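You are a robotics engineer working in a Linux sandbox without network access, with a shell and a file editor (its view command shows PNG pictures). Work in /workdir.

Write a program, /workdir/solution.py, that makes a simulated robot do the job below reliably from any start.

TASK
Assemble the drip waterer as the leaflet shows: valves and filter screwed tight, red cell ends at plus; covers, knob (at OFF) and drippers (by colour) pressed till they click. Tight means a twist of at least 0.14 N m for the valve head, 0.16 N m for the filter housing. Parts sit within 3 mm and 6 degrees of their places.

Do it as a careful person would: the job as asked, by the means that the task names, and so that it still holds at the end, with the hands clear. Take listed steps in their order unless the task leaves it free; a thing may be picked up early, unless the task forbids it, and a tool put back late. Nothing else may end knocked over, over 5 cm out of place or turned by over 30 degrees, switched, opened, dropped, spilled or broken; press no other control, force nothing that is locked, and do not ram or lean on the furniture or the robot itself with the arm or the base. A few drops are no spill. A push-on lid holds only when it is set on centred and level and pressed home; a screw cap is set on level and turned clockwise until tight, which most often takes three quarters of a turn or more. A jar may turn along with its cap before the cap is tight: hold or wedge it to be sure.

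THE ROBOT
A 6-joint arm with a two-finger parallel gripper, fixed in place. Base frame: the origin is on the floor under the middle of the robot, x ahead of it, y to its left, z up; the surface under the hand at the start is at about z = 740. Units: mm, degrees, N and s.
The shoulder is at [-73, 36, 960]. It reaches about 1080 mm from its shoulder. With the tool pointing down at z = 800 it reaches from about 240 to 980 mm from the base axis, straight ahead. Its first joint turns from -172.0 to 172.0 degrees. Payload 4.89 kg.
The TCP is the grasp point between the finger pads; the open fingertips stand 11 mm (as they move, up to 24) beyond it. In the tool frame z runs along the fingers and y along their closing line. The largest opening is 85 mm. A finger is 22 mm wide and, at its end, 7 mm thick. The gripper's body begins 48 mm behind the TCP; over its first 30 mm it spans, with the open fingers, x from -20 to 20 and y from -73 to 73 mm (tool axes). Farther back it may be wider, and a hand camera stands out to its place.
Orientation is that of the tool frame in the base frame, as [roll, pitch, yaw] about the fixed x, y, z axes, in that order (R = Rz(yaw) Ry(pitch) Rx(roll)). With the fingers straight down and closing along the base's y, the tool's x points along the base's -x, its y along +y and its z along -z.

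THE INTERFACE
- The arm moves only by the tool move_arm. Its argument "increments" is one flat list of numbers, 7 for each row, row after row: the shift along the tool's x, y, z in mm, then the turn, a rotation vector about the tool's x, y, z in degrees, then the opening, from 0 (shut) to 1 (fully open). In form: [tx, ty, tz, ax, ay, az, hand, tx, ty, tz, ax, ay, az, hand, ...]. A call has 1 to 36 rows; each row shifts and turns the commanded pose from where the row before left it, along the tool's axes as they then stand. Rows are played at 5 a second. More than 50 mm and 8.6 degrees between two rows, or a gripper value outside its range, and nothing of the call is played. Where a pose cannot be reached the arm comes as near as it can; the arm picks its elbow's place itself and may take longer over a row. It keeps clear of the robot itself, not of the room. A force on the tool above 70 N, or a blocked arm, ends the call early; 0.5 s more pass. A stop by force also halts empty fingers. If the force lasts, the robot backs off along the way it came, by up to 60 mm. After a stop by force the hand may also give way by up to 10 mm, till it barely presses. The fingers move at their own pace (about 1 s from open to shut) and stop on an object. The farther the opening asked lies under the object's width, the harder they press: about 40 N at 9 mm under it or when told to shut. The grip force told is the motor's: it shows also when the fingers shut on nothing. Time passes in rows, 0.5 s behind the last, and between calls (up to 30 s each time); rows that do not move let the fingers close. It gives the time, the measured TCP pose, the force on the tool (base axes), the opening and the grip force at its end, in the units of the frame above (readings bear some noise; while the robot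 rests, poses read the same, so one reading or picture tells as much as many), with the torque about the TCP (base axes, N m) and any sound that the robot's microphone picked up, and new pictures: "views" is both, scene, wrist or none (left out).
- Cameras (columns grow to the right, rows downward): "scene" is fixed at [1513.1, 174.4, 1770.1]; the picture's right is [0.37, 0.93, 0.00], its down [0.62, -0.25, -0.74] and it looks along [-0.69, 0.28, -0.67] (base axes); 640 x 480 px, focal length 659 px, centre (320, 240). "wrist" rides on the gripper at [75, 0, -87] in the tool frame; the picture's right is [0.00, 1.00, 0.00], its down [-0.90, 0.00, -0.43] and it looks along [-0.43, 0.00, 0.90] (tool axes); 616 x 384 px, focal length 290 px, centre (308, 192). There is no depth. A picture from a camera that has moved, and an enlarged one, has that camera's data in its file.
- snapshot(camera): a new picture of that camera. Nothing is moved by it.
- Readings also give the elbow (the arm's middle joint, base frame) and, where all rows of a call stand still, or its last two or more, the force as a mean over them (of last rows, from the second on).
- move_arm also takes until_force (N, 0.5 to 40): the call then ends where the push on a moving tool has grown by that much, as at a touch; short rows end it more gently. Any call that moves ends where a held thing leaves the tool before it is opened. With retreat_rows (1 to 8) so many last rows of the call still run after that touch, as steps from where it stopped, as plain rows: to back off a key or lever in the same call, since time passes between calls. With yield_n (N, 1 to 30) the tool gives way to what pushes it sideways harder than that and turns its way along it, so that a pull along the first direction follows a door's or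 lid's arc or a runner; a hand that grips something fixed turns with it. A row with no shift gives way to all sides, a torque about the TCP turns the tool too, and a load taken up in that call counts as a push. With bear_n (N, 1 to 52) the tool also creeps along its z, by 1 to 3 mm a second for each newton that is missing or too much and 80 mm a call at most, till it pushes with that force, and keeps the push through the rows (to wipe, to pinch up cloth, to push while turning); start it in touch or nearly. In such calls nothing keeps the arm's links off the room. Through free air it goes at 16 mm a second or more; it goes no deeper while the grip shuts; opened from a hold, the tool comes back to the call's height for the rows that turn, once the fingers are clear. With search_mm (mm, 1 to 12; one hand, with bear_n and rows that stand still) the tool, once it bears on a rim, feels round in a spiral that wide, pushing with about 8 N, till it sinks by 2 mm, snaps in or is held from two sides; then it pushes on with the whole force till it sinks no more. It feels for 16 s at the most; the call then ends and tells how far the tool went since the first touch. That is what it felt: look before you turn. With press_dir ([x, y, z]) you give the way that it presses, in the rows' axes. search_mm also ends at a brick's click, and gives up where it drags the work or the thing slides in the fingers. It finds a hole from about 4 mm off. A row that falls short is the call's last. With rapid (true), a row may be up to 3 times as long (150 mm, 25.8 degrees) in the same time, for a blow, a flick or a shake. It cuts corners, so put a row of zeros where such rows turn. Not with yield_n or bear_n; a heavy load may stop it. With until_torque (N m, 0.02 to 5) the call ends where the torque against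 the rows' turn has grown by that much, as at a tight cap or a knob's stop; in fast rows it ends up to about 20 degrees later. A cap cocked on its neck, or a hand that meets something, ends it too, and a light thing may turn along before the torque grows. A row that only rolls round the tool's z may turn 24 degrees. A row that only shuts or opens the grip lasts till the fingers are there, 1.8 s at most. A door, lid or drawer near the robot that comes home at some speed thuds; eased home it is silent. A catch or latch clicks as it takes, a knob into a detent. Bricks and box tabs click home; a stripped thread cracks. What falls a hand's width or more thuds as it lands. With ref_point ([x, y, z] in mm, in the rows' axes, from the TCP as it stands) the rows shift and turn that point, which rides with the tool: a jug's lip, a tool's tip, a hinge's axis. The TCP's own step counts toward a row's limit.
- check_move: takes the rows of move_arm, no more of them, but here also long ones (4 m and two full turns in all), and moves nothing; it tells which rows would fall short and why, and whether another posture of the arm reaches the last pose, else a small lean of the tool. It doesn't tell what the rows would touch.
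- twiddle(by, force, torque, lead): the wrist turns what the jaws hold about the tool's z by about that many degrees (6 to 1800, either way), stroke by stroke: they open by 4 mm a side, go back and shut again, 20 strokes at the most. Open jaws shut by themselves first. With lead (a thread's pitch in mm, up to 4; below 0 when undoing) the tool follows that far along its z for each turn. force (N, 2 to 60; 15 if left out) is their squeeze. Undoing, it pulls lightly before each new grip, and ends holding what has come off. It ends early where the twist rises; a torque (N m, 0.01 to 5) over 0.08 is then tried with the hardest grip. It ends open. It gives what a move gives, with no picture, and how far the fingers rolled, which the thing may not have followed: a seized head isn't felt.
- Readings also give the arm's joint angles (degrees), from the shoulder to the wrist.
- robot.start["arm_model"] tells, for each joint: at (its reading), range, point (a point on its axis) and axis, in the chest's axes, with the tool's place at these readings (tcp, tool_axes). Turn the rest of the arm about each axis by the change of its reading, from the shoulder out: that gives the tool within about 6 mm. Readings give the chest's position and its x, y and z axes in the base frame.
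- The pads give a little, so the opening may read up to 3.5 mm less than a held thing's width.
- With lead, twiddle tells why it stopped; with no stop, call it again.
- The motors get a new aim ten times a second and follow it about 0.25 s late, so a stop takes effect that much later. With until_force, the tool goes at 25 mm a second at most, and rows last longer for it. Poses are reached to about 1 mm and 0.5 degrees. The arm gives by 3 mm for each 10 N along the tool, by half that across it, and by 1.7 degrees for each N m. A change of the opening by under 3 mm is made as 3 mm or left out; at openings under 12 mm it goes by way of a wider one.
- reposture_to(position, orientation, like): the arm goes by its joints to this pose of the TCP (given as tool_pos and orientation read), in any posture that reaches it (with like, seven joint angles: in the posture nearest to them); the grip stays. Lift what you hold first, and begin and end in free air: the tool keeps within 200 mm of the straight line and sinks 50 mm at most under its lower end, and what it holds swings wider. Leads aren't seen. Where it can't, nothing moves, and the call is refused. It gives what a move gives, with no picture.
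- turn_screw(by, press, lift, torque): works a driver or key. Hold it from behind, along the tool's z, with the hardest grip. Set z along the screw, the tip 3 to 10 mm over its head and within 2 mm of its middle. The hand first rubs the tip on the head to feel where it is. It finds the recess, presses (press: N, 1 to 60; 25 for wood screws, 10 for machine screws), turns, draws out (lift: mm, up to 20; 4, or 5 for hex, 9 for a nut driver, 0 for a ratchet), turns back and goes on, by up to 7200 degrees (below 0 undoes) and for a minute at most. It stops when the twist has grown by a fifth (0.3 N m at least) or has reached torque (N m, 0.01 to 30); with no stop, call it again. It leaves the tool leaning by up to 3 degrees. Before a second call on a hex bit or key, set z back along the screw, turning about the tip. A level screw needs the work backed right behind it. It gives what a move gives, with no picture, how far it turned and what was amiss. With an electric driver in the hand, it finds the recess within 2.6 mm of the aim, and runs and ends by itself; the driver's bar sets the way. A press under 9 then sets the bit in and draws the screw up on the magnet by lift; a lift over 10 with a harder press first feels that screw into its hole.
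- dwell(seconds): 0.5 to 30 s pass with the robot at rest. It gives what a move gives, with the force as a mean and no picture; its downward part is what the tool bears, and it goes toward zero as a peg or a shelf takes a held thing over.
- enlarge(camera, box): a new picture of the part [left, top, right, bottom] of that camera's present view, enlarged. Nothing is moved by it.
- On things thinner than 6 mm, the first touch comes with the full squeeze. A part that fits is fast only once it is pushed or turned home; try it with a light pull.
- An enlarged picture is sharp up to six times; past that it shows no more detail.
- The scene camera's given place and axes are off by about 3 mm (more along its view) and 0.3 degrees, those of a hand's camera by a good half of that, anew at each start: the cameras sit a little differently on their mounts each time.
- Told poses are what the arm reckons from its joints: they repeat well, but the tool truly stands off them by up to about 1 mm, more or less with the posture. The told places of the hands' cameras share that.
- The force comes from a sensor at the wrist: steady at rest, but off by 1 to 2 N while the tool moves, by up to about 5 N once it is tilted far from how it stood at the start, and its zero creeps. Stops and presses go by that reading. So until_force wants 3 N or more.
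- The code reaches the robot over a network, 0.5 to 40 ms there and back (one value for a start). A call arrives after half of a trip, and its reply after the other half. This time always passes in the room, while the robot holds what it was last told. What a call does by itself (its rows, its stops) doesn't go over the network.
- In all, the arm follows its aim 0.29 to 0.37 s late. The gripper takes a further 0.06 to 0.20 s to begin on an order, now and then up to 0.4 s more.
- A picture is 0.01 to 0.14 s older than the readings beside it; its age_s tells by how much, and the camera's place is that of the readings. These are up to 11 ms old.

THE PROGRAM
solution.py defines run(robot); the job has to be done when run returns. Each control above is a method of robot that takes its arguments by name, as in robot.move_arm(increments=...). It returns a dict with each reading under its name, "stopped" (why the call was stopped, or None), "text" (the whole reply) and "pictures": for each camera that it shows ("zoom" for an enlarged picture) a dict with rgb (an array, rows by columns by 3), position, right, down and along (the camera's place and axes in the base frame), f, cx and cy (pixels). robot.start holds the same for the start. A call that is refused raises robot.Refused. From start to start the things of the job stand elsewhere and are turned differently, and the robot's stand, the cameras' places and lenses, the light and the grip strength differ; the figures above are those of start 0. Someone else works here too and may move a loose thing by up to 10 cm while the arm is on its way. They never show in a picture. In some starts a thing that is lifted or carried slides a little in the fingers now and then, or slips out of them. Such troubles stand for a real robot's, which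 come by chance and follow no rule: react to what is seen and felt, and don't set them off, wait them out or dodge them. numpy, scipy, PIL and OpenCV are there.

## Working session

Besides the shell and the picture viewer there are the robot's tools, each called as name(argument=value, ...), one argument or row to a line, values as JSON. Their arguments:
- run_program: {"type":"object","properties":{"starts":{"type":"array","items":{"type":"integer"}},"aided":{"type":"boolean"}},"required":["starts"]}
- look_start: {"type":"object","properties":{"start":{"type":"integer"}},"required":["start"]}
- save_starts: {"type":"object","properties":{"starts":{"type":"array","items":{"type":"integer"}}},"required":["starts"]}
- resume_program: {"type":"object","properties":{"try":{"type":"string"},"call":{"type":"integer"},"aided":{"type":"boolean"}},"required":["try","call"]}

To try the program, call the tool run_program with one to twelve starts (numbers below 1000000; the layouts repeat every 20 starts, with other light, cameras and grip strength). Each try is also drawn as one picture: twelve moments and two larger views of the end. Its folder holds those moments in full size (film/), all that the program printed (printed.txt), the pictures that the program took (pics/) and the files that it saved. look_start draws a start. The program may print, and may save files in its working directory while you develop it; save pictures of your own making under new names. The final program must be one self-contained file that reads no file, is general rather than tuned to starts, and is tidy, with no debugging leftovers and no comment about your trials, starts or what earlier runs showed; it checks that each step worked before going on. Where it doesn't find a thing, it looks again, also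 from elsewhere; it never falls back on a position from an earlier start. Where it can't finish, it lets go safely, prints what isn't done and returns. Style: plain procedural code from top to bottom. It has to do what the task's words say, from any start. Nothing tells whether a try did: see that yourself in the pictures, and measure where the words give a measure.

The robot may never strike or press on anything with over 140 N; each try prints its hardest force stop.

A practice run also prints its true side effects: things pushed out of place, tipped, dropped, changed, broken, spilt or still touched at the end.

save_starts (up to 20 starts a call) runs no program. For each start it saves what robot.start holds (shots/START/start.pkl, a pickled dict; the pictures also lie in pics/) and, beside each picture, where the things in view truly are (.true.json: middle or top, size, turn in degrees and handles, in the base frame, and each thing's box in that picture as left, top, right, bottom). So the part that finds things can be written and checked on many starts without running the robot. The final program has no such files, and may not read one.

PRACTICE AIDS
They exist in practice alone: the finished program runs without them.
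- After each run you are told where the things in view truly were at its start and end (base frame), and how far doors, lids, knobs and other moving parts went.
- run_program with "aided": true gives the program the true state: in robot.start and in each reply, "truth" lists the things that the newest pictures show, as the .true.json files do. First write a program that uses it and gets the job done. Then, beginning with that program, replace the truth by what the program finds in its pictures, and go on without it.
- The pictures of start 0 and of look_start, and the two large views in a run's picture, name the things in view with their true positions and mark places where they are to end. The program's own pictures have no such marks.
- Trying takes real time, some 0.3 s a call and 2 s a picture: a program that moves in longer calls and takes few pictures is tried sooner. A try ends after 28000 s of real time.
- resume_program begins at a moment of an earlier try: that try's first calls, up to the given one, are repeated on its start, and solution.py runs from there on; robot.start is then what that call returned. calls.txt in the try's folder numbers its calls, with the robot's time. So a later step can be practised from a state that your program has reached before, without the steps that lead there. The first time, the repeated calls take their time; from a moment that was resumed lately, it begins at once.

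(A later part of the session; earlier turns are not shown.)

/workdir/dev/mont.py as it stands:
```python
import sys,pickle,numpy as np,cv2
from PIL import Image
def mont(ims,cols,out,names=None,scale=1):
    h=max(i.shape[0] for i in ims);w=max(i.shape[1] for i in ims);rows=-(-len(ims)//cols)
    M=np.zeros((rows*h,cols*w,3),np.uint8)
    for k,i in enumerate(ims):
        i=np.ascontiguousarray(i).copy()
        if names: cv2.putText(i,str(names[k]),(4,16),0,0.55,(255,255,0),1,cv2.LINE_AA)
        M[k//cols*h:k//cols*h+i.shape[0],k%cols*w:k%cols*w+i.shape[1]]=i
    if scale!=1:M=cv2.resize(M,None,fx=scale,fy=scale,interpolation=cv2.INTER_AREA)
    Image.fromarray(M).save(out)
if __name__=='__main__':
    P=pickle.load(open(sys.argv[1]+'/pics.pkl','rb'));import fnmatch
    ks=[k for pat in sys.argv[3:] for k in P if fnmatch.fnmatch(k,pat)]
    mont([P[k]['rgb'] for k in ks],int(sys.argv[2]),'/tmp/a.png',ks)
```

run_program(
  starts=[40,41,42,43,44,45,46,47,48,49,50,51],
  aided=true,
)

```text
start 40: the program ran to its end; ended at 1110 s after 480 calls; force stops 0; side effects: none; picture: runs/020_start40/film.png
truly, at the start (base frame, mm): waterer base middle [598.0, 500.0, 764.0], turned 128.0 degrees; filter screen middle [781.0, 187.0, 764.0], turned 135.0 degrees; pump roller middle [443.0, 648.0, 751.0], turned 135.0 degrees; pump roller middle [408.0, 684.0, 751.0], turned 135.0 degrees; pump roller middle [373.0, 719.0, 751.0], turned 135.0 degrees; waterer cell middle [502.0, 743.0, 751.0], turned 135.0 degrees; waterer cell middle [467.0, 707.0, 751.0], turned 135.0 degrees; valve head middle [735.0, 325.0, 758.0], turned 135.0 degrees; dripper middle [827.0, 325.0, 755.0], turned 135.0 degrees; valve head middle [781.0, 279.0,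 758.0], turned 135.0 degrees; dripper middle [824.0, 414.0, 755.0], turned 135.0 degrees; valve head middle [827.0, 233.0, 758.0], turned 135.0 degrees; dripper middle [873.0, 279.0, 755.0], turned 135.0 degrees; valve head middle [689.0, 279.0, 758.0], turned 135.0 degrees; dripper middle [781.0, 371.0, 755.0], turned 135.0 degrees; filter housing middle [735.0, 233.0, 768.0], turned 135.0 degrees
truly, at the end (base frame, mm): waterer base middle [597.0, 499.0, 764.0], turned 128.0 degrees; filter screen middle [622.0, 379.0, 790.0], turned 165.0 degrees; pump roller middle [584.0, 442.0, 780.0], turned -165.0 degrees; pump roller middle [566.0, 466.0, 780.0], turned -180.0 degrees; valve head middle [616.0, 500.0, 785.0], turned -174.0 degrees; dripper middle [721.0, 449.0, 783.0], turned 136.0 degrees; valve head middle [585.0, 541.0, 785.0], turned 143.0 degrees; dripper middle [689.0, 490.0, 783.0], turned 164.0 degrees; valve head middle [648.0, 459.0, 785.0], turned -173.0 degrees; dripper middle [657.0, 532.0, 783.0], turned -180.0 degrees; valve head middle [680.0, 417.0, 785.0], turned 174.0 degrees; dripper middle [626.0, 573.0, 783.0], turned -179.0 degrees; filter housing middle [622.0, 379.0, 795.0], turned 115.0 degrees; pump cover middle [568.0, 449.0, 789.0], turned 135.0 degrees; cell cover middle [501.0, 536.0, 782.0], turned 128.0 degrees; timer knob middle [569.0, 611.0, 778.0], turned 127.0 degrees
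The waterer is assembled.

start 41: the program ran to its end; ended at 1121 s after 509 calls; force stops 0; side effects: none; picture: runs/020_start41/film.png
truly, at the start (base frame, mm): waterer base middle [552.0, 456.0, 764.0], turned 134.0 degrees; filter screen middle [746.0, 152.0, 764.0], turned 135.0 degrees; pump roller middle [408.0, 613.0, 751.0], turned 135.0 degrees; pump roller middle [373.0, 648.0, 751.0], turned 135.0 degrees; pump roller middle [337.0, 684.0, 751.0], turned 135.0 degrees; waterer cell middle [467.0, 707.0, 751.0], turned 135.0 degrees; waterer cell middle [431.0, 672.0, 751.0], turned 135.0 degrees; valve head middle [700.0, 290.0, 758.0], turned 135.0 degrees; dripper middle [792.0, 290.0, 755.0], turned 135.0 degrees; valve head middle [746.0, 244.0, 758.0], turned 135.0 degrees; dripper middle [788.0, 378.0, 755.0], turned 135.0 degrees; valve head middle [792.0, 198.0, 758.0], turned 135.0 degrees; dripper middle [838.0, 244.0, 755.0], turned 135.0 degrees; valve head middle [654.0, 244.0, 758.0], turned 135.0 degrees; dripper middle [746.0, 336.0, 755.0], turned 135.0 degrees; filter housing middle [700.0, 198.0, 768.0], turned 135.0 degrees
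truly, at the end (base frame, mm): waterer base middle [551.0, 456.0, 764.0], turned 134.0 degrees; filter screen middle [589.0, 340.0, 790.0], turned 165.0 degrees; pump roller middle [545.0, 398.0, 780.0], turned -159.0 degrees; pump roller middle [524.0, 419.0, 780.0], turned -160.0 degrees; valve head middle [534.0, 496.0, 785.0], turned -156.0 degrees; dripper middle [680.0, 420.0, 783.0], turned 135.0 degrees; valve head middle [570.0, 459.0, 785.0], turned 128.0 degrees; dripper middle [644.0, 458.0, 783.0], turned -179.0 degrees; valve head middle [606.0, 421.0, 785.0], turned 83.0 degrees; dripper middle [608.0, 495.0, 783.0], turned -165.0 degrees; valve head middle [642.0, 384.0, 785.0], turned -173.0 degrees; dripper middle [571.0, 532.0, 783.0], turned -165.0 degrees; filter housing middle [589.0, 340.0, 795.0], turned 158.0 degrees; pump cover middle [528.0, 403.0, 789.0], turned 135.0 degrees; cell cover middle [452.0, 482.0, 782.0], turned 134.0 degrees; timer knob middle [511.0, 564.0, 778.0], turned 133.0 degrees
The waterer is assembled.

start 42: the program ran to its end; ended at 1230 s after 528 calls; force stops 0; side effects: none; picture: runs/020_start42/film.png
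truly, at the start (base frame, mm): waterer base middle [544.0, 517.0, 764.0], turned 140.0 degrees; filter screen middle [727.0, 199.0, 764.0], turned 139.0 degrees; pump roller middle [372.0, 649.0, 751.0], turned 135.0 degrees; pump roller middle [337.0, 684.0, 751.0], turned 135.0 degrees; pump roller middle [302.0, 719.0, 751.0], turned 135.0 degrees; waterer cell middle [408.0, 853.0, 747.0], turned 119.0 degrees; waterer cell middle [396.0, 707.0, 751.0], turned 135.0 degrees; valve head middle [671.0, 333.0, 758.0], turned 139.0 degrees; dripper middle [763.0, 340.0, 755.0], turned 139.0 degrees; valve head middle [720.0, 291.0, 758.0], turned 139.0 degrees; dripper middle [753.0, 428.0, 755.0], turned 139.0 degrees; valve head middle [769.0, 248.0, 758.0], turned 139.0 degrees; dripper middle [812.0, 297.0, 755.0], turned 139.0 degrees; valve head middle [629.0, 284.0, 758.0], turned 139.0 degrees; dripper middle [714.0, 382.0, 755.0], turned 139.0 degrees; filter housing middle [678.0, 241.0, 768.0], turned 139.0 degrees
truly, at the end (base frame, mm): waterer base middle [543.0, 517.0, 764.0], turned 140.0 degrees; filter screen middle [593.0, 405.0, 790.0], turned -176.0 degrees; pump roller middle [520.0, 478.0, 780.0], turned -152.0 degrees; pump roller middle [543.0, 459.0, 780.0], turned -164.0 degrees; valve head middle [562.0, 522.0, 785.0], turned -153.0 degrees; dripper middle [675.0, 494.0, 783.0], turned 139.0 degrees; valve head middle [641.0, 455.0, 785.0], turned 102.0 degrees; dripper middle [635.0, 528.0, 783.0], turned 94.0 degrees; valve head middle [523.0, 556.0, 785.0], turned -152.0 degrees; dripper middle [596.0, 562.0, 783.0], turned -161.0 degrees; valve head middle [602.0, 488.0, 785.0], turned -168.0 degrees; dripper middle [556.0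, 595.0, 783.0], turned -162.0 degrees; filter housing middle [593.0, 405.0, 795.0], turned 162.0 degrees; pump cover middle [526.0, 462.0, 789.0], turned 135.0 degrees; cell cover middle [442.0, 534.0, 782.0], turned 139.0 degrees; timer knob middle [493.0, 621.0, 778.0], turned 140.0 degrees
blue dripper: stopped in row 1: the held thing left the tool; the commanded pose is now the measured one
The waterer is assembled.

start 43: the program ran to its end; ended at 1180 s after 499 calls; force stops 0; side effects: none; picture: runs/020_start43/film.png
truly, at the start (base frame, mm): waterer base middle [508.0, 549.0, 764.0], turned 134.0 degrees; filter screen middle [675.0, 223.0, 764.0], turned 135.0 degrees; pump roller middle [337.0, 684.0, 751.0], turned 135.0 degrees; pump roller middle [302.0, 719.0, 751.0], turned 135.0 degrees; pump roller middle [267.0, 754.0, 751.0], turned 135.0 degrees; waterer cell middle [396.0, 778.0, 751.0], turned 135.0 degrees; waterer cell middle [361.0, 743.0, 751.0], turned 135.0 degrees; valve head middle [629.0, 361.0, 758.0], turned 135.0 degrees; dripper middle [721.0, 361.0, 755.0], turned 135.0 degrees; valve head middle [675.0, 315.0, 758.0], turned 135.0 degrees; dripper middle [718.0, 449.0, 755.0], turned 135.0 degrees; valve head middle [721.0, 269.0, 758.0], turned 135.0 degrees; dripper middle [767.0, 315.0, 755.0], turned 135.0 degrees; valve head middle [583.0, 315.0, 758.0], turned 135.0 degrees; dripper middle [675.0, 407.0, 755.0], turned 135.0 degrees; filter housing middle [629.0, 269.0, 768.0], turned 135.0 degrees
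truly, at the end (base frame, mm): waterer base middle [506.0, 547.0, 764.0], turned 134.0 degrees; filter screen middle [544.0, 431.0, 790.0], turned 180.0 degrees; pump roller middle [470.0, 483.0, 780.0], turned -151.0 degrees; pump roller middle [500.0, 490.0, 780.0], turned 160.0 degrees; pump roller middle [479.0, 511.0, 780.0], turned -180.0 degrees; valve head middle [490.0, 588.0, 785.0], turned -174.0 degrees; dripper middle [635.0, 511.0, 783.0], turned 135.0 degrees; valve head middle [561.0, 513.0, 785.0], turned 144.0 degrees; dripper middle [599.0, 549.0, 783.0], turned -180.0 degrees; valve head middle [525.0, 550.0, 785.0], turned -142.0 degrees; dripper middle [563.0, 586.0, 783.0], turned -165.0 degrees; valve head middle [597.0, 475.0, 785.0], turned 171.0 degrees; dripper middle [527.0, 624.0, 783.0], turned -165.0 degrees; filter housing middle [544.0, 431.0, 795.0], turned 159.0 degrees; pump cover middle [483.0, 495.0, 789.0], turned 135.0 degrees; cell cover middle [407.0, 575.0, 782.0], turned 133.0 degrees
The waterer is assembled.

start 44: the program ran to its end; ended at 1140 s after 506 calls; force stops 0; side effects: none; picture: runs/020_start44/film.png
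truly, at the start (base frame, mm): waterer base middle [521.0, 496.0, 764.0], turned 145.0 degrees; filter screen middle [711.0, 187.0, 764.0], turned 135.0 degrees; pump roller middle [373.0, 648.0, 751.0], turned 135.0 degrees; pump roller middle [337.0, 684.0, 751.0], turned 135.0 degrees; pump roller middle [302.0, 719.0, 751.0], turned 135.0 degrees; waterer cell middle [431.0, 743.0, 751.0], turned 135.0 degrees; waterer cell middle [396.0, 707.0, 751.0], turned 135.0 degrees; valve head middle [665.0, 325.0, 758.0], turned 135.0 degrees; dripper middle [757.0, 325.0, 755.0], turned 135.0 degrees; valve head middle [711.0, 279.0, 758.0], turned 135.0 degrees; dripper middle [753.0, 414.0, 755.0], turned 135.0 degrees; valve head middle [757.0, 233.0, 758.0], turned 135.0 degrees; dripper middle [803.0, 279.0, 755.0], turned 135.0 degrees; valve head middle [619.0, 279.0, 758.0], turned 135.0 degrees; dripper middle [711.0, 371.0, 755.0], turned 135.0 degrees; filter housing middle [665.0, 233.0, 768.0], turned 135.0 degrees
truly, at the end (base frame, mm): waterer base middle [521.0, 496.0, 764.0], turned 145.0 degrees; filter screen middle [580.0, 389.0, 790.0], turned 105.0 degrees; pump roller middle [525.0, 438.0, 780.0], turned -149.0 degrees; pump roller middle [501.0, 455.0, 780.0], turned -165.0 degrees; pump roller middle [498.0, 426.0, 780.0], turned -149.0 degrees; valve head middle [497.0, 532.0, 785.0], turned -139.0 degrees; dripper middle [654.0, 484.0, 783.0], turned 134.0 degrees; valve head middle [624.0, 442.0, 785.0], turned 140.0 degrees; dripper middle [612.0, 515.0, 783.0], turned 109.0 degrees; valve head middle [539.0, 502.0, 785.0], turned 98.0 degrees; dripper middle [569.0, 545.0, 783.0], turned 90.0 degrees; valve head middle [582.0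, 472.0, 785.0], turned -171.0 degrees; dripper middle [527.0, 575.0, 783.0], turned -150.0 degrees; filter housing middle [580.0, 389.0, 795.0], turned 167.0 degrees; pump cover middle [508.0, 440.0, 789.0], turned 135.0 degrees; cell cover middle [419.0, 503.0, 782.0], turned -36.0 degrees
pump roller: it is no longer where it was seen
The waterer is assembled.

start 45: the program ran to its end; ended at 1268 s after 551 calls; force stops 0; side effects: none; picture: runs/020_start45/film.png
truly, at the start (base frame, mm): waterer base middle [461.0, 423.0, 764.0], turned 137.0 degrees; filter screen middle [640.0, 117.0, 764.0], turned 135.0 degrees; pump roller middle [302.0, 578.0, 751.0], turned 135.0 degrees; pump roller middle [267.0, 613.0, 751.0], turned 135.0 degrees; pump roller middle [231.0, 648.0, 751.0], turned 135.0 degrees; waterer cell middle [346.0, 753.0, 747.0], turned -57.0 degrees; waterer cell middle [325.0, 636.0, 751.0], turned 135.0 degrees; valve head middle [594.0, 255.0, 758.0], turned 135.0 degrees; dripper middle [686.0, 255.0, 755.0], turned 135.0 degrees; valve head middle [640.0, 209.0, 758.0], turned 135.0 degrees; dripper middle [682.0, 343.0, 755.0], turned 135.0 degrees; valve head middle [686.0, 163.0, 758.0], turned 135.0 degrees; dripper middle [732.0, 209.0, 755.0], turned 135.0 degrees; valve head middle [548.0, 209.0, 758.0], turned 135.0 degrees; dripper middle [640.0, 301.0, 755.0], turned 135.0 degrees; filter housing middle [594.0, 163.0, 768.0], turned 135.0 degrees
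truly, at the end (base frame, mm): waterer base middle [461.0, 423.0, 764.0], turned 137.0 degrees; filter screen middle [505.0, 309.0, 790.0], turned 90.0 degrees; pump roller middle [458.0, 365.0, 780.0], turned -163.0 degrees; pump roller middle [436.0, 385.0, 780.0], turned -165.0 degrees; valve head middle [556.0, 356.0, 785.0], turned 19.0 degrees; dripper middle [591.0, 394.0, 783.0], turned 135.0 degrees; valve head middle [480.0, 427.0, 785.0], turned 144.0 degrees; dripper middle [553.0, 429.0, 783.0], turned 180.0 degrees; valve head middle [518.0, 391.0, 785.0], turned 84.0 degrees; dripper middle [515.0, 465.0, 783.0], turned -165.0 degrees; valve head middle [442.0, 462.0, 785.0], turned 143.0 degrees; dripper middle [477.0, 500.0, 783.0], turned -165.0 degrees; filter housing middle [505.0, 309.0, 795.0], turned 172.0 degrees; pump cover middle [441.0, 369.0, 789.0], turned 135.0 degrees; cell cover middle [360.0, 444.0, 782.0], turned 137.0 degrees; timer knob middle [415.0, 528.0, 778.0], turned 137.0 degrees
valve head: it is no longer where it was seen
cell: the fingers met something
The waterer is assembled.

start 46: the program ran to its end; ended at 1145 s after 504 calls; force stops 0; side effects: none; picture: runs/020_start46/film.png
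truly, at the start (base frame, mm): waterer base middle [591.0, 355.0, 764.0], turned 142.0 degrees; filter screen middle [781.0, 46.0, 764.0], turned 135.0 degrees; pump roller middle [443.0, 507.0, 751.0], turned 135.0 degrees; pump roller middle [408.0, 543.0, 751.0], turned 135.0 degrees; pump roller middle [372.0, 578.0, 751.0], turned 135.0 degrees; waterer cell middle [502.0, 601.0, 751.0], turned 135.0 degrees; waterer cell middle [466.0, 566.0, 751.0], turned 135.0 degrees; valve head middle [735.0, 184.0, 758.0], turned 135.0 degrees; dripper middle [827.0, 184.0, 755.0], turned 135.0 degrees; valve head middle [781.0, 138.0, 758.0], turned 135.0 degrees; dripper middle [824.0, 273.0, 755.0], turned 135.0 degrees; valve head middle [827.0, 92.0, 758.0], turned 135.0 degrees; dripper middle [873.0, 138.0, 755.0], turned 135.0 degrees; valve head middle [689.0, 138.0, 758.0], turned 135.0 degrees; dripper middle [781.0, 230.0, 755.0], turned 135.0 degrees; filter housing middle [735.0, 92.0, 768.0], turned 135.0 degrees
truly, at the end (base frame, mm): waterer base middle [591.0, 354.0, 764.0], turned 141.0 degrees; filter screen middle [644.0, 244.0, 790.0], turned 89.0 degrees; pump roller middle [565.0, 285.0, 780.0], turned -150.0 degrees; pump roller middle [569.0, 315.0, 780.0], turned -164.0 degrees; pump roller middle [593.0, 296.0, 780.0], turned -164.0 degrees; valve head middle [610.0, 360.0, 785.0], turned -160.0 degrees; dripper middle [724.0, 336.0, 783.0], turned 134.0 degrees; valve head middle [650.0, 327.0, 785.0], turned 139.0 degrees; dripper middle [683.0, 368.0, 783.0], turned 180.0 degrees; valve head middle [569.0, 392.0, 785.0], turned 82.0 degrees; dripper middle [642.0, 400.0, 783.0], turned 75.0 degrees; valve head middle [691.0,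 295.0, 785.0], turned -171.0 degrees; dripper middle [602.0, 433.0, 783.0], turned -165.0 degrees; filter housing middle [644.0, 244.0, 795.0], turned 175.0 degrees; pump cover middle [575.0, 299.0, 789.0], turned 135.0 degrees; cell cover middle [489.0, 367.0, 782.0], turned 141.0 degrees
pump cover: it is no longer where it was seen
The waterer is assembled.

start 47: the program ran to its end; ended at 1201 s after 528 calls; force stops 0; side effects: none; picture: runs/020_start47/film.png
truly, at the start (base frame, mm): waterer base middle [599.0, 490.0, 764.0], turned 133.0 degrees; filter screen middle [781.0, 188.0, 764.0], turned 135.0 degrees; pump roller middle [443.0, 649.0, 751.0], turned 135.0 degrees; pump roller middle [408.0, 684.0, 751.0], turned 135.0 degrees; pump roller middle [372.0, 719.0, 751.0], turned 135.0 degrees; waterer cell middle [515.0, 817.0, 747.0], turned 45.0 degrees; waterer cell middle [466.0, 707.0, 751.0], turned 135.0 degrees; valve head middle [735.0, 326.0, 758.0], turned 135.0 degrees; dripper middle [827.0, 326.0, 755.0], turned 135.0 degrees; valve head middle [781.0, 280.0, 758.0], turned 135.0 degrees; dripper middle [824.0, 414.0, 755.0], turned 135.0 degrees; valve head middle [827.0, 234.0, 758.0], turned 135.0 degrees; dripper middle [873.0, 280.0, 755.0], turned 135.0 degrees; valve head middle [689.0, 280.0, 758.0], turned 135.0 degrees; dripper middle [781.0, 372.0, 755.0], turned 135.0 degrees; filter housing middle [735.0, 234.0, 768.0], turned 135.0 degrees
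truly, at the end (base frame, mm): waterer base middle [599.0, 490.0, 764.0], turned 133.0 degrees; filter screen middle [635.0, 374.0, 790.0], turned -180.0 degrees; pump roller middle [591.0, 433.0, 780.0], turned -159.0 degrees; pump roller middle [571.0, 454.0, 780.0], turned -163.0 degrees; pump roller middle [563.0, 427.0, 780.0], turned -162.0 degrees; valve head middle [618.0, 493.0, 785.0], turned -157.0 degrees; dripper middle [727.0, 453.0, 783.0], turned 135.0 degrees; valve head middle [582.0, 531.0, 785.0], turned 144.0 degrees; dripper middle [691.0, 491.0, 783.0], turned 165.0 degrees; valve head middle [653.0, 456.0, 785.0], turned 69.0 degrees; dripper middle [656.0, 529.0, 783.0], turned -166.0 degrees; valve head middle [689.0, 418.0, 785.0], turned -172.0 degrees; dripper middle [620.0, 567.0, 783.0], turned -165.0 degrees; filter housing middle [635.0, 374.0, 795.0], turned -170.0 degrees; pump cover middle [575.0, 438.0, 789.0], turned 135.0 degrees; cell cover middle [500.0, 518.0, 782.0], turned 133.0 degrees
filter housing: it is no longer where it was seen
The waterer is assembled.

start 48: the program ran to its end; ended at 1185 s after 502 calls; force stops 0; side effects: none; picture: runs/020_start48/film.png
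truly, at the start (base frame, mm): waterer base middle [460.0, 413.0, 764.0], turned 139.0 degrees; filter screen middle [640.0, 117.0, 764.0], turned 135.0 degrees; pump roller middle [302.0, 578.0, 751.0], turned 135.0 degrees; pump roller middle [266.0, 613.0, 751.0], turned 135.0 degrees; pump roller middle [231.0, 649.0, 751.0], turned 135.0 degrees; waterer cell middle [360.0, 672.0, 751.0], turned 135.0 degrees; waterer cell middle [325.0, 637.0, 751.0], turned 135.0 degrees; valve head middle [594.0, 255.0, 758.0], turned 135.0 degrees; dripper middle [686.0, 255.0, 755.0], turned 135.0 degrees; valve head middle [640.0, 209.0, 758.0], turned 135.0 degrees; dripper middle [682.0, 343.0, 755.0], turned 135.0 degrees; valve head middle [686.0, 163.0, 758.0], turned 135.0 degrees; dripper middle [732.0, 209.0, 755.0], turned 135.0 degrees; valve head middle [548.0, 209.0, 758.0], turned 135.0 degrees; dripper middle [640.0, 301.0, 755.0], turned 135.0 degrees; filter housing middle [594.0, 163.0, 768.0], turned 135.0 degrees
truly, at the end (base frame, mm): waterer base middle [458.0, 412.0, 764.0], turned 138.0 degrees; filter screen middle [505.0, 300.0, 790.0], turned 180.0 degrees; pump roller middle [434.0, 375.0, 780.0], turned -165.0 degrees; pump roller middle [456.0, 354.0, 780.0], turned -165.0 degrees; valve head middle [516.0, 382.0, 785.0], turned -156.0 degrees; dripper middle [589.0, 387.0, 783.0], turned 135.0 degrees; valve head middle [438.0, 451.0, 785.0], turned 144.0 degrees; dripper middle [550.0, 421.0, 783.0], turned 179.0 degrees; valve head middle [477.0, 417.0, 785.0], turned 85.0 degrees; dripper middle [511.0, 456.0, 783.0], turned 75.0 degrees; valve head middle [555.0, 348.0, 785.0], turned -174.0 degrees; dripper middle [472.0,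 490.0, 783.0], turned -164.0 degrees; filter housing middle [505.0, 300.0, 795.0], turned 171.0 degrees; pump cover middle [439.0, 358.0, 789.0], turned 135.0 degrees; cell cover middle [357.0, 431.0, 782.0], turned 138.0 degrees; timer knob middle [409.0, 517.0, 778.0], turned 139.0 degrees
green dripper: stopped in row 1: the held thing left the tool; the commanded pose is now the measured one
The waterer is assembled.

start 49: the program ran to its end; ended at 1188 s after 511 calls; force stops 0; side effects: none; picture: runs/020_start49/film.png
truly, at the start (base frame, mm): waterer base middle [552.0, 404.0, 764.0], turned 136.0 degrees; filter screen middle [753.0, 84.0, 764.0], turned 135.0 degrees; pump roller middle [408.0, 542.0, 751.0], turned 135.0 degrees; pump roller middle [373.0, 578.0, 751.0], turned 135.0 degrees; pump roller middle [337.0, 613.0, 751.0], turned 135.0 degrees; waterer cell middle [467.0, 636.0, 751.0], turned 135.0 degrees; waterer cell middle [431.0, 601.0, 751.0], turned 135.0 degrees; valve head middle [706.0, 222.0, 758.0], turned 135.0 degrees; dripper middle [798.0, 223.0, 755.0], turned 135.0 degrees; valve head middle [753.0, 176.0, 758.0], turned 135.0 degrees; dripper middle [794.0, 311.0, 755.0], turned 135.0 degrees; valve head middle [799.0, 131.0, 758.0], turned 135.0 degrees; dripper middle [845.0, 177.0, 755.0], turned 135.0 degrees; valve head middle [661.0, 176.0, 758.0], turned 135.0 degrees; dripper middle [752.0, 268.0, 755.0], turned 135.0 degrees; filter housing middle [707.0, 130.0, 768.0], turned 135.0 degrees
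truly, at the end (base frame, mm): waterer base middle [551.0, 403.0, 764.0], turned 135.0 degrees; filter screen middle [592.0, 288.0, 790.0], turned 172.0 degrees; pump roller middle [517.0, 338.0, 780.0], turned -151.0 degrees; pump roller middle [546.0, 346.0, 780.0], turned -163.0 degrees; pump roller middle [524.0, 366.0, 780.0], turned -157.0 degrees; valve head middle [607.0, 370.0, 785.0], turned -156.0 degrees; dripper middle [680.0, 371.0, 783.0], turned 136.0 degrees; valve head middle [533.0, 444.0, 785.0], turned 160.0 degrees; dripper middle [643.0, 407.0, 783.0], turned -180.0 degrees; valve head middle [570.0, 407.0, 785.0], turned 85.0 degrees; dripper middle [606.0, 444.0, 783.0], turned -165.0 degrees; valve head middle [644.0, 334.0, 785.0], turned -174.0 degrees; dripper middle [569.0, 481.0, 783.0], turned -164.0 degrees; filter housing middle [592.0, 288.0, 795.0], turned 157.0 degrees; pump cover middle [529.0, 350.0, 789.0], turned 135.0 degrees; cell cover middle [451.0, 428.0, 782.0], turned 135.0 degrees
The waterer is assembled.

start 50: the program ran to its end; ended at 1141 s after 507 calls; force stops 0; side effects: none; picture: runs/020_start50/film.png
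truly, at the start (base frame, mm): waterer base middle [540.0, 364.0, 764.0], turned 136.0 degrees; filter screen middle [711.0, 46.0, 764.0], turned 135.0 degrees; pump roller middle [372.0, 507.0, 751.0], turned 135.0 degrees; pump roller middle [337.0, 542.0, 751.0], turned 135.0 degrees; pump roller middle [302.0, 578.0, 751.0], turned 135.0 degrees; waterer cell middle [448.0, 692.0, 747.0], turned -49.0 degrees; waterer cell middle [396.0, 566.0, 751.0], turned 135.0 degrees; valve head middle [665.0, 184.0, 758.0], turned 135.0 degrees; dripper middle [757.0, 184.0, 755.0], turned 135.0 degrees; valve head middle [711.0, 138.0, 758.0], turned 135.0 degrees; dripper middle [753.0, 273.0, 755.0], turned 135.0 degrees; valve head middle [757.0, 92.0, 758.0], turned 135.0 degrees; dripper middle [803.0, 138.0, 755.0], turned 135.0 degrees; valve head middle [619.0, 138.0, 758.0], turned 135.0 degrees; dripper middle [711.0, 230.0, 755.0], turned 135.0 degrees; filter housing middle [665.0, 92.0, 768.0], turned 135.0 degrees
truly, at the end (base frame, mm): waterer base middle [539.0, 364.0, 764.0], turned 135.0 degrees; filter screen middle [581.0, 249.0, 790.0], turned 180.0 degrees; pump roller middle [535.0, 307.0, 780.0], turned -158.0 degrees; pump roller middle [514.0, 328.0, 780.0], turned -165.0 degrees; pump roller middle [506.0, 299.0, 780.0], turned -164.0 degrees; valve head middle [558.0, 368.0, 785.0], turned -156.0 degrees; dripper middle [669.0, 332.0, 783.0], turned 135.0 degrees; valve head middle [521.0, 404.0, 785.0], turned 136.0 degrees; dripper middle [632.0, 368.0, 783.0], turned 180.0 degrees; valve head middle [596.0, 331.0, 785.0], turned 79.0 degrees; dripper middle [595.0, 405.0, 783.0], turned 75.0 degrees; valve head middle [633.0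, 295.0, 785.0], turned 173.0 degrees; dripper middle [558.0, 441.0, 783.0], turned -165.0 degrees; filter housing middle [581.0, 249.0, 795.0], turned 141.0 degrees; pump cover middle [518.0, 311.0, 789.0], turned 135.0 degrees; cell cover middle [440.0, 388.0, 782.0], turned 135.0 degrees
pump cover: it is no longer where it was seen
The waterer is assembled.

start 51: the program ran to its end; ended at 1139 s after 498 calls; force stops 0; side effects: none; picture: runs/020_start51/film.png
truly, at the start (base frame, mm): waterer base middle [521.0, 503.0, 764.0], turned 139.0 degrees; filter screen middle [711.0, 187.0, 764.0], turned 135.0 degrees; pump roller middle [373.0, 648.0, 751.0], turned 135.0 degrees; pump roller middle [337.0, 684.0, 751.0], turned 135.0 degrees; pump roller middle [302.0, 719.0, 751.0], turned 135.0 degrees; waterer cell middle [431.0, 743.0, 751.0], turned 135.0 degrees; waterer cell middle [396.0, 707.0, 751.0], turned 135.0 degrees; valve head middle [665.0, 325.0, 758.0], turned 135.0 degrees; dripper middle [757.0, 325.0, 755.0], turned 135.0 degrees; valve head middle [711.0, 279.0, 758.0], turned 135.0 degrees; dripper middle [753.0, 414.0, 755.0], turned 135.0 degrees; valve head middle [757.0, 233.0, 758.0], turned 135.0 degrees; dripper middle [803.0, 279.0, 755.0], turned 135.0 degrees; valve head middle [619.0, 279.0, 758.0], turned 135.0 degrees; dripper middle [711.0, 371.0, 755.0], turned 135.0 degrees; filter housing middle [665.0, 233.0, 768.0], turned 135.0 degrees
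truly, at the end (base frame, mm): waterer base middle [520.0, 502.0, 764.0], turned 138.0 degrees; filter screen middle [567.0, 389.0, 790.0], turned 105.0 degrees; pump roller middle [518.0, 444.0, 780.0], turned -154.0 degrees; pump roller middle [496.0, 464.0, 780.0], turned -164.0 degrees; valve head middle [539.0, 507.0, 785.0], turned -156.0 degrees; dripper middle [651.0, 476.0, 783.0], turned 130.0 degrees; valve head middle [578.0, 472.0, 785.0], turned 143.0 degrees; dripper middle [612.0, 511.0, 783.0], turned 180.0 degrees; valve head middle [500.0, 541.0, 785.0], turned -157.0 degrees; dripper middle [573.0, 546.0, 783.0], turned -165.0 degrees; valve head middle [616.0, 438.0, 785.0], turned -171.0 degrees; dripper middle [534.0, 580.0, 783.0], turned -165.0 degrees; filter housing middle [567.0, 389.0, 795.0], turned 171.0 degrees; pump cover middle [501.0, 448.0, 789.0], turned 165.0 degrees; cell cover middle [419.0, 521.0, 782.0], turned 138.0 degrees; timer knob middle [471.0, 607.0, 778.0], turned 138.0 degrees
The waterer is assembled.
```

```bash
cd /workdir && for d in runs/020_*; do echo "## $(basename $d)"; grep -n "TROUBLE\|  >>\|aside\|met \|top press\|study" $d/trace.txt | cut -c1-150 | sed 's/  */ /g' | cut -d: -f2- ; done | head -120
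```

```text
## 020_start40
46 top press 25 0.1 False
283 top press 25 0.1 False
313 top press 25 0.2 False
417 top press 25 1.4 True
474 top press 25 1.8 False
475 top press 40 0.8 True
## 020_start41
46 top press 25 -0.1 False
265 top press 25 0.8 True
298 top press 25 -0.1 False
328 top press 25 -0.1 False
384 top press 25 1.5 True
419 top press 25 1.4 True
503 top press 25 1.7 False
504 top press 40 0.6 True
## 020_start42
44 top press 25 -0.2 False
284 top press 25 -0.0 False
299 aside (0, 0)
311 study [ 96. -13. 6. 90. 0. 0.88 0.94 0.64] [ 96. -13. 6. 90. 0. 0.87 0.94 0.64] [ 96. -13. 6. 
337 top press 25 -0.1 False
394 top press 25 1.4 True
427 top press 25 2.6 False
428 top press 40 1.5 True
489 top press 25 2.4 False
490 top press 40 1.3 True
491 >> 1166.6 7.5 None stopped in row 1: the held thing left the tool; the commanded pose is now the measured one
491 TROUBLE stopped in row 1: the held thing left the tool; the commanded pose is now the measured one
522 top press 25 1.7 False
523 top press 40 0.5 True
## 020_start43
43 top press 25 -0.1 False
286 top press 25 0.1 False
316 top press 25 0.2 False
370 top press 25 2.8 False
371 top press 40 1.6 True
405 top press 25 1.4 True
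435 top press 25 1.7 True
493 top press 25 1.9 False
494 top press 40 0.7 True
## 020_start44
45 top press 25 0.0 False
164 TROUBLE it is no longer where it was seen
294 top press 25 -0.1 False
328 top press 25 -0.1 False
410 top press 25 2.5 False
411 top press 40 1.4 True
468 top press 25 1.4 True
500 top press 25 1.7 False
501 top press 40 0.7 True
## 020_start45
48 top press 25 -0.5 False
83 TROUBLE it is no longer where it was seen
293 top press 25 -0.2 False
307 met 9.62
307 TROUBLE the fingers met something
321 aside (0, 0)
333 study [ 96. -6. 6. 91. 180. 0.9 0.91 0.66] [ 96. -6. 6. 90. 180. 0.87 0.93 0.59] [ 96. -6. 6. 
343 aside (np.float64(0.17641523384661184), np.float64(0.0))
355 study [95. -7. 7. 90. -0. 0.91 0.9 0.66] [95. -7. 7. 90. -0. 0.9 0.86 0.66] [95. -7. 7. 92. -1. 0.87
379 top press 25 -0.1 False
511 top press 25 2.4 False
512 top press 40 1.2 True
545 top press 25 1.5 False
546 top press 40 0.5 True
## 020_start46
45 top press 25 -0.3 False
239 TROUBLE it is no longer where it was seen
249 met 4.32
294 top press 25 -0.2 False
324 top press 25 -0.2 False
408 top press 25 1.3 True
443 top press 25 1.4 True
474 top press 25 1.4 True
## 020_start47
45 top press 25 -0.4 False
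56 TROUBLE it is no longer where it was seen
298 top press 25 -0.1 False
314 aside (np.float64(17.29251370388485), np.float64(0.0))
326 study [94. -8. 6. 90. -0. 0.89 0.94 0.65] [94. -8. 6. 90. -0. 0.88 0.94 0.64] [94. -8. 6. 91. -0. 0.91
348 top press 25 -0.0 False
380 top press 25 0.6 True
410 top press 25 2.4 False
411 top press 40 1.3 True
465 top press 25 1.2 True
522 top press 25 1.6 False
523 top press 40 0.3 True
## 020_start48
47 top press 25 -0.0 False
235 met 4.79
282 top press 25 0.1 False
313 top press 25 -0.0 False
344 top press 25 0.5 True
377 top press 25 2.6 False
378 top press 40 1.6 True
439 top press 25 2.7 False
440 top press 40 1.2 True
441 >> 1084.6 7.7 None stopped in row 1: the held thing left the tool; the commanded pose is now the measured one
441 TROUBLE stopped in row 1: the held thing left the tool; the commanded pose is now the measured one
496 top press 25 1.8 False
497 top press 40 0.7 True
## 020_start49
42 top press 25 -0.3 False
244 met 4.66
265 top press 25 0.8 True
295 top press 25 -0.4 False
325 top press 25 -0.1 False
359 top press 25 0.3 True
389 top press 25 2.4 False
390 top press 40 1.2 True
448 top press 25 2.4 False
449 top press 40 0.9 True
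480 top press 25 2.4 False
481 top press 40 1.2 True
## 020_start50
43 top press 25 0.1 False
239 TROUBLE it is no longer where it was seen
295 top press 25 0.2 False
329 top press 25 -0.1 False
```

View /workdir/runs/020_start47/film.png

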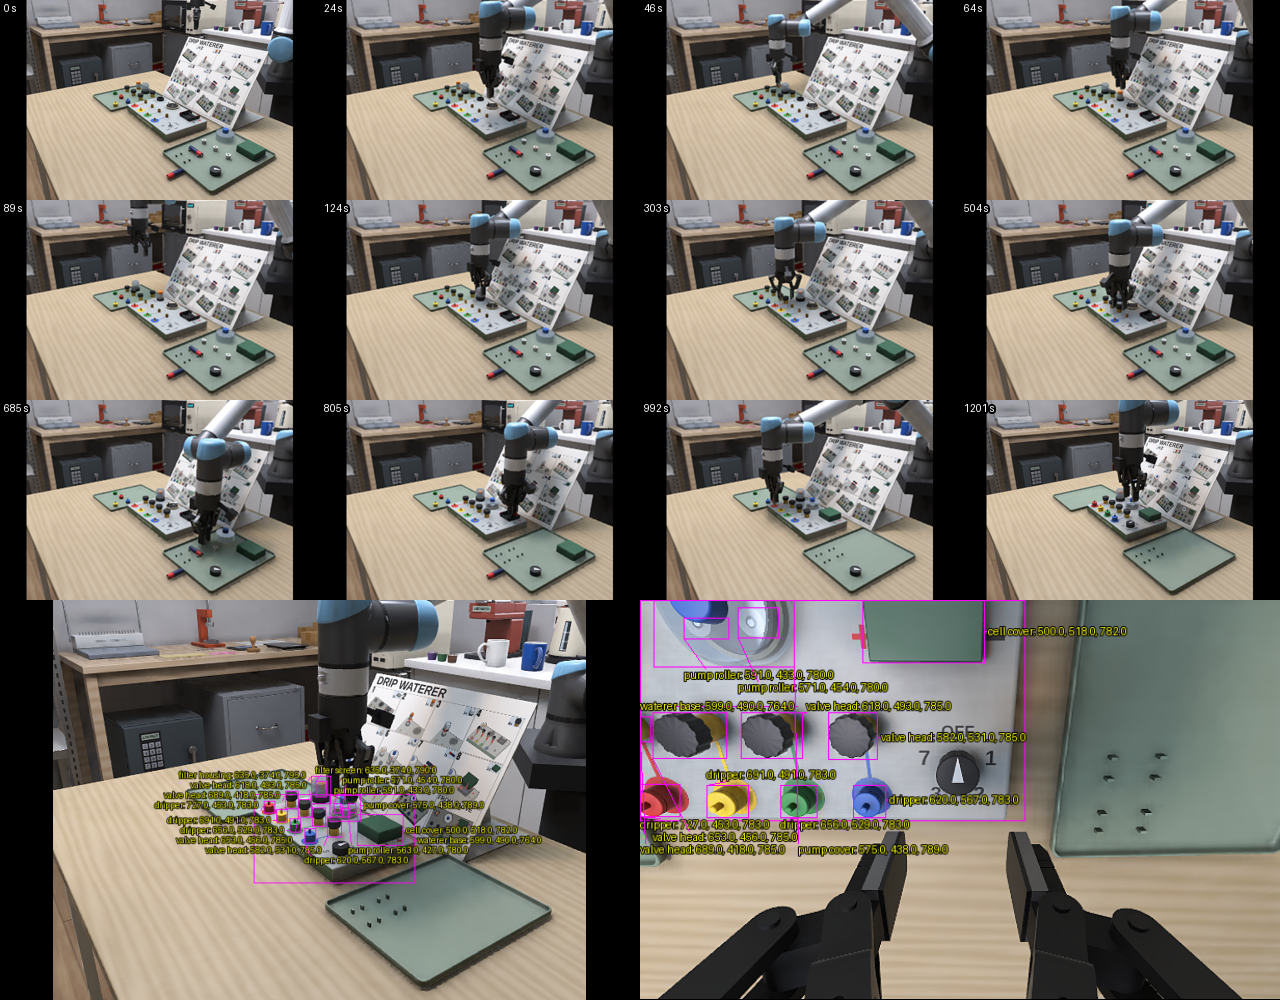

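```bash
cd /workdir && p(){ awk -v a=$2 -v b=$3 '$1>=a && $1<=b' runs/$1/trace.txt | cut -c1-200 | sed 's/  */ /g'; }; for s in "020_start46 228 256" "020_start48 222 240" "020_start49 228 248" "020_start50 228 256" "020_start45 296 360"; do echo "## $s"; p $s; done; cat dev/vis.py
```

```text
## 020_start46 228 256
231 base_here [ 0.01 -0.02 0. -0.02] [0.98]
232 seated [ 0.13 -0.14 -0.08 -0. ] [0.98] [1.]
232 == pump cover 717.4
235 candidates [234. 48. -11. 0.29 0.79] [89. 51. 16. 0.28 0.42] [ 74. -41. 18. 0.15 0.74] [50. -7. 19. 0.2 0.45] [121. -51. -9. 0.03 0.73] [ 210. -
237 recognise [236.24 47.15 -31.13] [0.47] 1.0
237 plan 414 True 90 0 (False, 0) 6.5 0.09
239 closer [235.81 49.56 -25.84] [0.87 0.93]
239 TROUBLE it is no longer where it was seen
243 candidates [234. 46. -17. 0.26 0.89] [ 72. -39. 19. 0.16 0.78] [49. -7. 18. 0.25 0.45] [89. 51. 17. 0.25 0.43] [121. -51. -9. 0.03 0.73] [ 210. -
245 recognise [236.27 47.1 -31.57] [0.61] 1.0
245 plan 414 True 90 0 (False, 0) 6.5 0.09
247 closer [236.65 47.15 -33.12] [0.66 0.43]
249 met 4.32
251 grip 20.0 [ 0.06 -0.2 5.42] 1336.1
254 base_here [-0.1 0.19 0. -0.07] [0.94]
255 in hand [ 0.84 0.24 -4.68 1.15 -0. ] [0.67] [-0.12 0. 56.52]
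## 020_start48 222 240
225 base_here [ 0.05 0.2 0.01 -0.03] [0.99]
226 seated [-0.24 0.2 0.18 -0. ] [0.97] [1.]
226 == pump cover 720.3
229 candidates [247. 59. -8. 0.57 0.79] [49. -7. 19. 0.32 0.46] [ 75. -41. 18. 0.21 0.68] [90. 52. 18. 0.23 0.45]
231 recognise [247.81 56.63 -31.78] [0.72] 0.99
231 plan 414 True 90 0 (False, 0) 6.5 0.1
233 closer [247.95 56.62 -33.29] [0.78 0.44]
235 met 4.79
237 grip 19.8 [-0.07 0.64 5.59] 1336.0
240 base_here [ 0.29 -0.22 0. -0.02] [0.94]
## 020_start49 228 248
228 touch 14.37 [ 0.03 0.22 14.37] False
229 felt 0.17 [-0.45 0.88 0.17] False it sank and bears again, or is h
234 base_here [-0.07 -0.44 -0.01 0.01] [0.99]
235 seated [ 0.11 -0.16 -0.79 -0. ] [0.98] [1.]
235 == pump cover 726.6
238 candidates [212. 79. -15. 0.43 0.83] [ 71. -40. 19. 0.16 0.83] [49. -8. 18. 0.26 0.47] [89. 51. 17. 0.23 0.48]
240 recognise [216.1 78.1 -31.66] [0.6] 0.99
240 plan 414 True 90 0 (False, 0) 6.5 0.09
242 closer [216.14 77.97 -33.36] [0.68 0.47]
244 met 4.66
246 grip 19.9 [-0.44 0.2 5.56] 1331.9
## 020_start50 228 256
231 base_here [ 0.17 -0.05 0. -0.02] [0.98]
232 seated [-0.03 0.02 0.53 -0. ] [0.94] [1.]
232 == pump cover 706.6
235 candidates [233. 93. -19. 0.44 0.96] [ 70. -40. 18. 0.15 0.83] [88. 51. 16. 0.25 0.48] [48. -7. 18. 0.2 0.47] [ 293. -187. -9. 0.02 0.22]
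237 recognise [236.61 92.78 -31.25] [0.54] 1.0
237 plan 414 True 60 0 (False, 0) 6.5 0.09
239 closer [235.87 95. -26.01] [0.85 0.77]
239 TROUBLE it is no longer where it was seen
243 candidates [233. 93. -19. 0.44 0.92] [ 70. -40. 18. 0.14 0.83] [89. 52. 17. 0.24 0.49] [49. -7. 19. 0.21 0.47] [ 290. -188. -9. 0.03 0.12]
245 recognise [235.78 94.76 -26.19] [0.85] 0.92
245 plan 414 True 90 0 (False, 0) 6.5 0.08
247 closer [235.71 94.78 -26.06] [0.85 0.89]
251 grip 19.9 [-0.18 0.66 -0.04] 1349.0
254 base_here [-0.11 -0.2 -0. -0.04] [0.98]
255 in hand [ 0.05 0.18 0.57 -0.1 -0. ] [0.81] [ 0.52 0. 51.06]
## 020_start45 296 360
296 base_here [-0.26 -0.31 -0. 0. ] [1.]
297 seated [-0.1 0.07 0. -0.22] [0.68] [0.78]
297 == cell 829.2
300 candidates [ 307. -161. -22. 0.53 0.48] [ 110. -152. -21. 0. 0.] [ 103. -166. -21. 0. 0.] [ 448. -169. -21. 0. 0.] [ 127. -119. -21. 0. 0.] [149. -99. -21.
302 recognise [ 308.83 -161.07 -22.37] [0.89] 0.65
302 plan 48 True 166 0 (False, 0) 4.5 0.26
304 closer [ 308.78 -161.19 -23.92] [0.89 0.99]
307 met 9.62
307 TROUBLE the fingers met something
311 candidates [ 118. -138. -21. 0. 0.] [ 103. -168. -21. 0. 0.] [ 443. -164. -21. 0. 0.] [149. -98. -21. 0. 0.] [ 128. -118. -21. 0. 0.] [ 449. -174. -21. 0. 0.
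313 candidates [ 308. -161. -22. 0.72 0.7 ] [ 111. -303. -21. 0. 0.] [ 452. -328. -21. 0. 0.] [ 129. -267. -21. 0. 0.] [ 150. -248. -21. 0. 0.] [ 104. -319. -
315 recognise [ 308.76 -160.9 -22.01] [0.79] 0.65
315 plan 48 False 76 8 (np.True_, -6) 4.5 0.63
317 closer [ 308.73 -161.07 -23.01] [0.85 0.78]
320 grip 50.0 [-0.26 0.35 -0.03] 1209.1
321 aside (0, 0)
329 candidates [95. -4. 17. 0.64 0.81] [-31. 59. 24. 0.58 0.65] [ -87. -263. -21. 0. 0.] [ -32. -189. -4. 0. 0.] [ -42. -159. -10. 0. 0.] [ -47. -148. -10. 
333 study [ 96. -6. 6. 91. 180. 0.9 0.91 0.66] [ 96. -6. 6. 90. 180. 0.87 0.93 0.59] [ 96. -6. 6. 90. 180. 0.87 0.93 0.6 ]
333 plan 17 False 0 0 (False, 0) 4.5 0.66
335 closer [96.18 -5.47 6.4 ] [0.89 0.8 0.98]
342 grip 14.5 [-0.71 0.45 0.7 ] 1327.1
343 aside (np.float64(0.17641523384661184), np.float64(0.0))
351 candidates [94. -5. 18. 0.65 0.74] [-30. 58. 24. 0.59 0.6 ] [ -88. -262. -21. 0. 0.] [ -35. -189. -4. 0. 0.] [ -44. -160. -10. 0. 0.] [ -50. -150. -10. 
355 study [95. -7. 7. 90. -0. 0.91 0.9 0.66] [95. -7. 7. 90. -0. 0.9 0.86 0.66] [95. -7. 7. 92. -1. 0.87 0.84 0.68]
355 plan 20 True 180 0 (False, 0) 4.5 0.24
357 closer [94.71 -6.61 6.65] [0.9 0.76 0.99]
360 grip 14.1 [ 0.64 -0.48 -0.05] 1326.0
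import sys,pickle,glob,time
sys.path.insert(0,'/workdir/dev')
from mont import mont
for f in ('a_model','b_vision'): exec(open(f'/workdir/src/{f}.py').read())
np.set_printoptions(precision=2,suppress=True,linewidth=160)
def V(c,w=85,fix=None):
    T=None
    if 'tp' in c: T=pose(c['tp']);T[:3,:3]=c['tR']
    v=make_view(c,T,w);v.raw=c['rgb']
    if fix is not None: v.frame=v.told@fix
    return v
def overlay(v,items,k=1,reach=None):
    im=cv2.resize(np.ascontiguousarray(v.raw),None,fx=k,fy=k,interpolation=cv2.INTER_CUBIC)
    for m,F in items:
        P,n=outline(v,m,F);W=carry(F,P);s=in_sight(v,W,[(m,F)])
        for q in project(v,W[s]): cv2.circle(im,tuple(np.round((q*k-.5)*16).astype(int)),14,(255,0,255),-1,cv2.LINE_AA,4)
        if reach:
            e=find_edges(v,m,F,reach)
            for q in e.pixels: cv2.circle(im,tuple(np.round((q*k-.5)*16).astype(int)),10,(0,255,0),-1,cv2.LINE_AA,4)
    return im
def calib(P):
    t=P['scene']['truth'][0]
    vs=[V(P[k]) for k in('c0','c1','c2')]
    B=pose(list(t['centre'][:2])+[770.2],t['yaw'])@pose((2,-2,0))
    def arr(x):
        for v in vs: v.frame=v.told@pose(x[4:7],*x[7:10])
        return [(v,BASE,B@pose(x[:3],x[3])) for v in vs]
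    x,sup=fit(arr,np.zeros(10),[5,5,.01,2,3,3,4,.3,.3,.3],[6,4,2.5,1.5,1,.7])
    F=arr(x)[0][2];v=vs[0]
    g=np.median(sample(v.rgb,project(v,carry(F,[[(u,w,0) for u in range(-130,131,10) for w in (8,15)]])))[0],0)
    return F,pose(x[4:7],*x[7:10]),(g.mean()/g).astype(np.float32)
from rec import load,pic
def state(run):
    return pickle.load(open(glob.glob(f'/workdir/runs/{run}')[0]+'/states.pkl','rb'))
def VV(log,n,s):
    p=pic(log,n);v=make_view(p);v.raw=p['rgb'];v.frame=v.told@s['lens_error'];v.gains=s['gains'];v.tool=v.told@inverse(s['mount']);v.blockers=[(gripper(s['width']),v.tool)]
    return v
```

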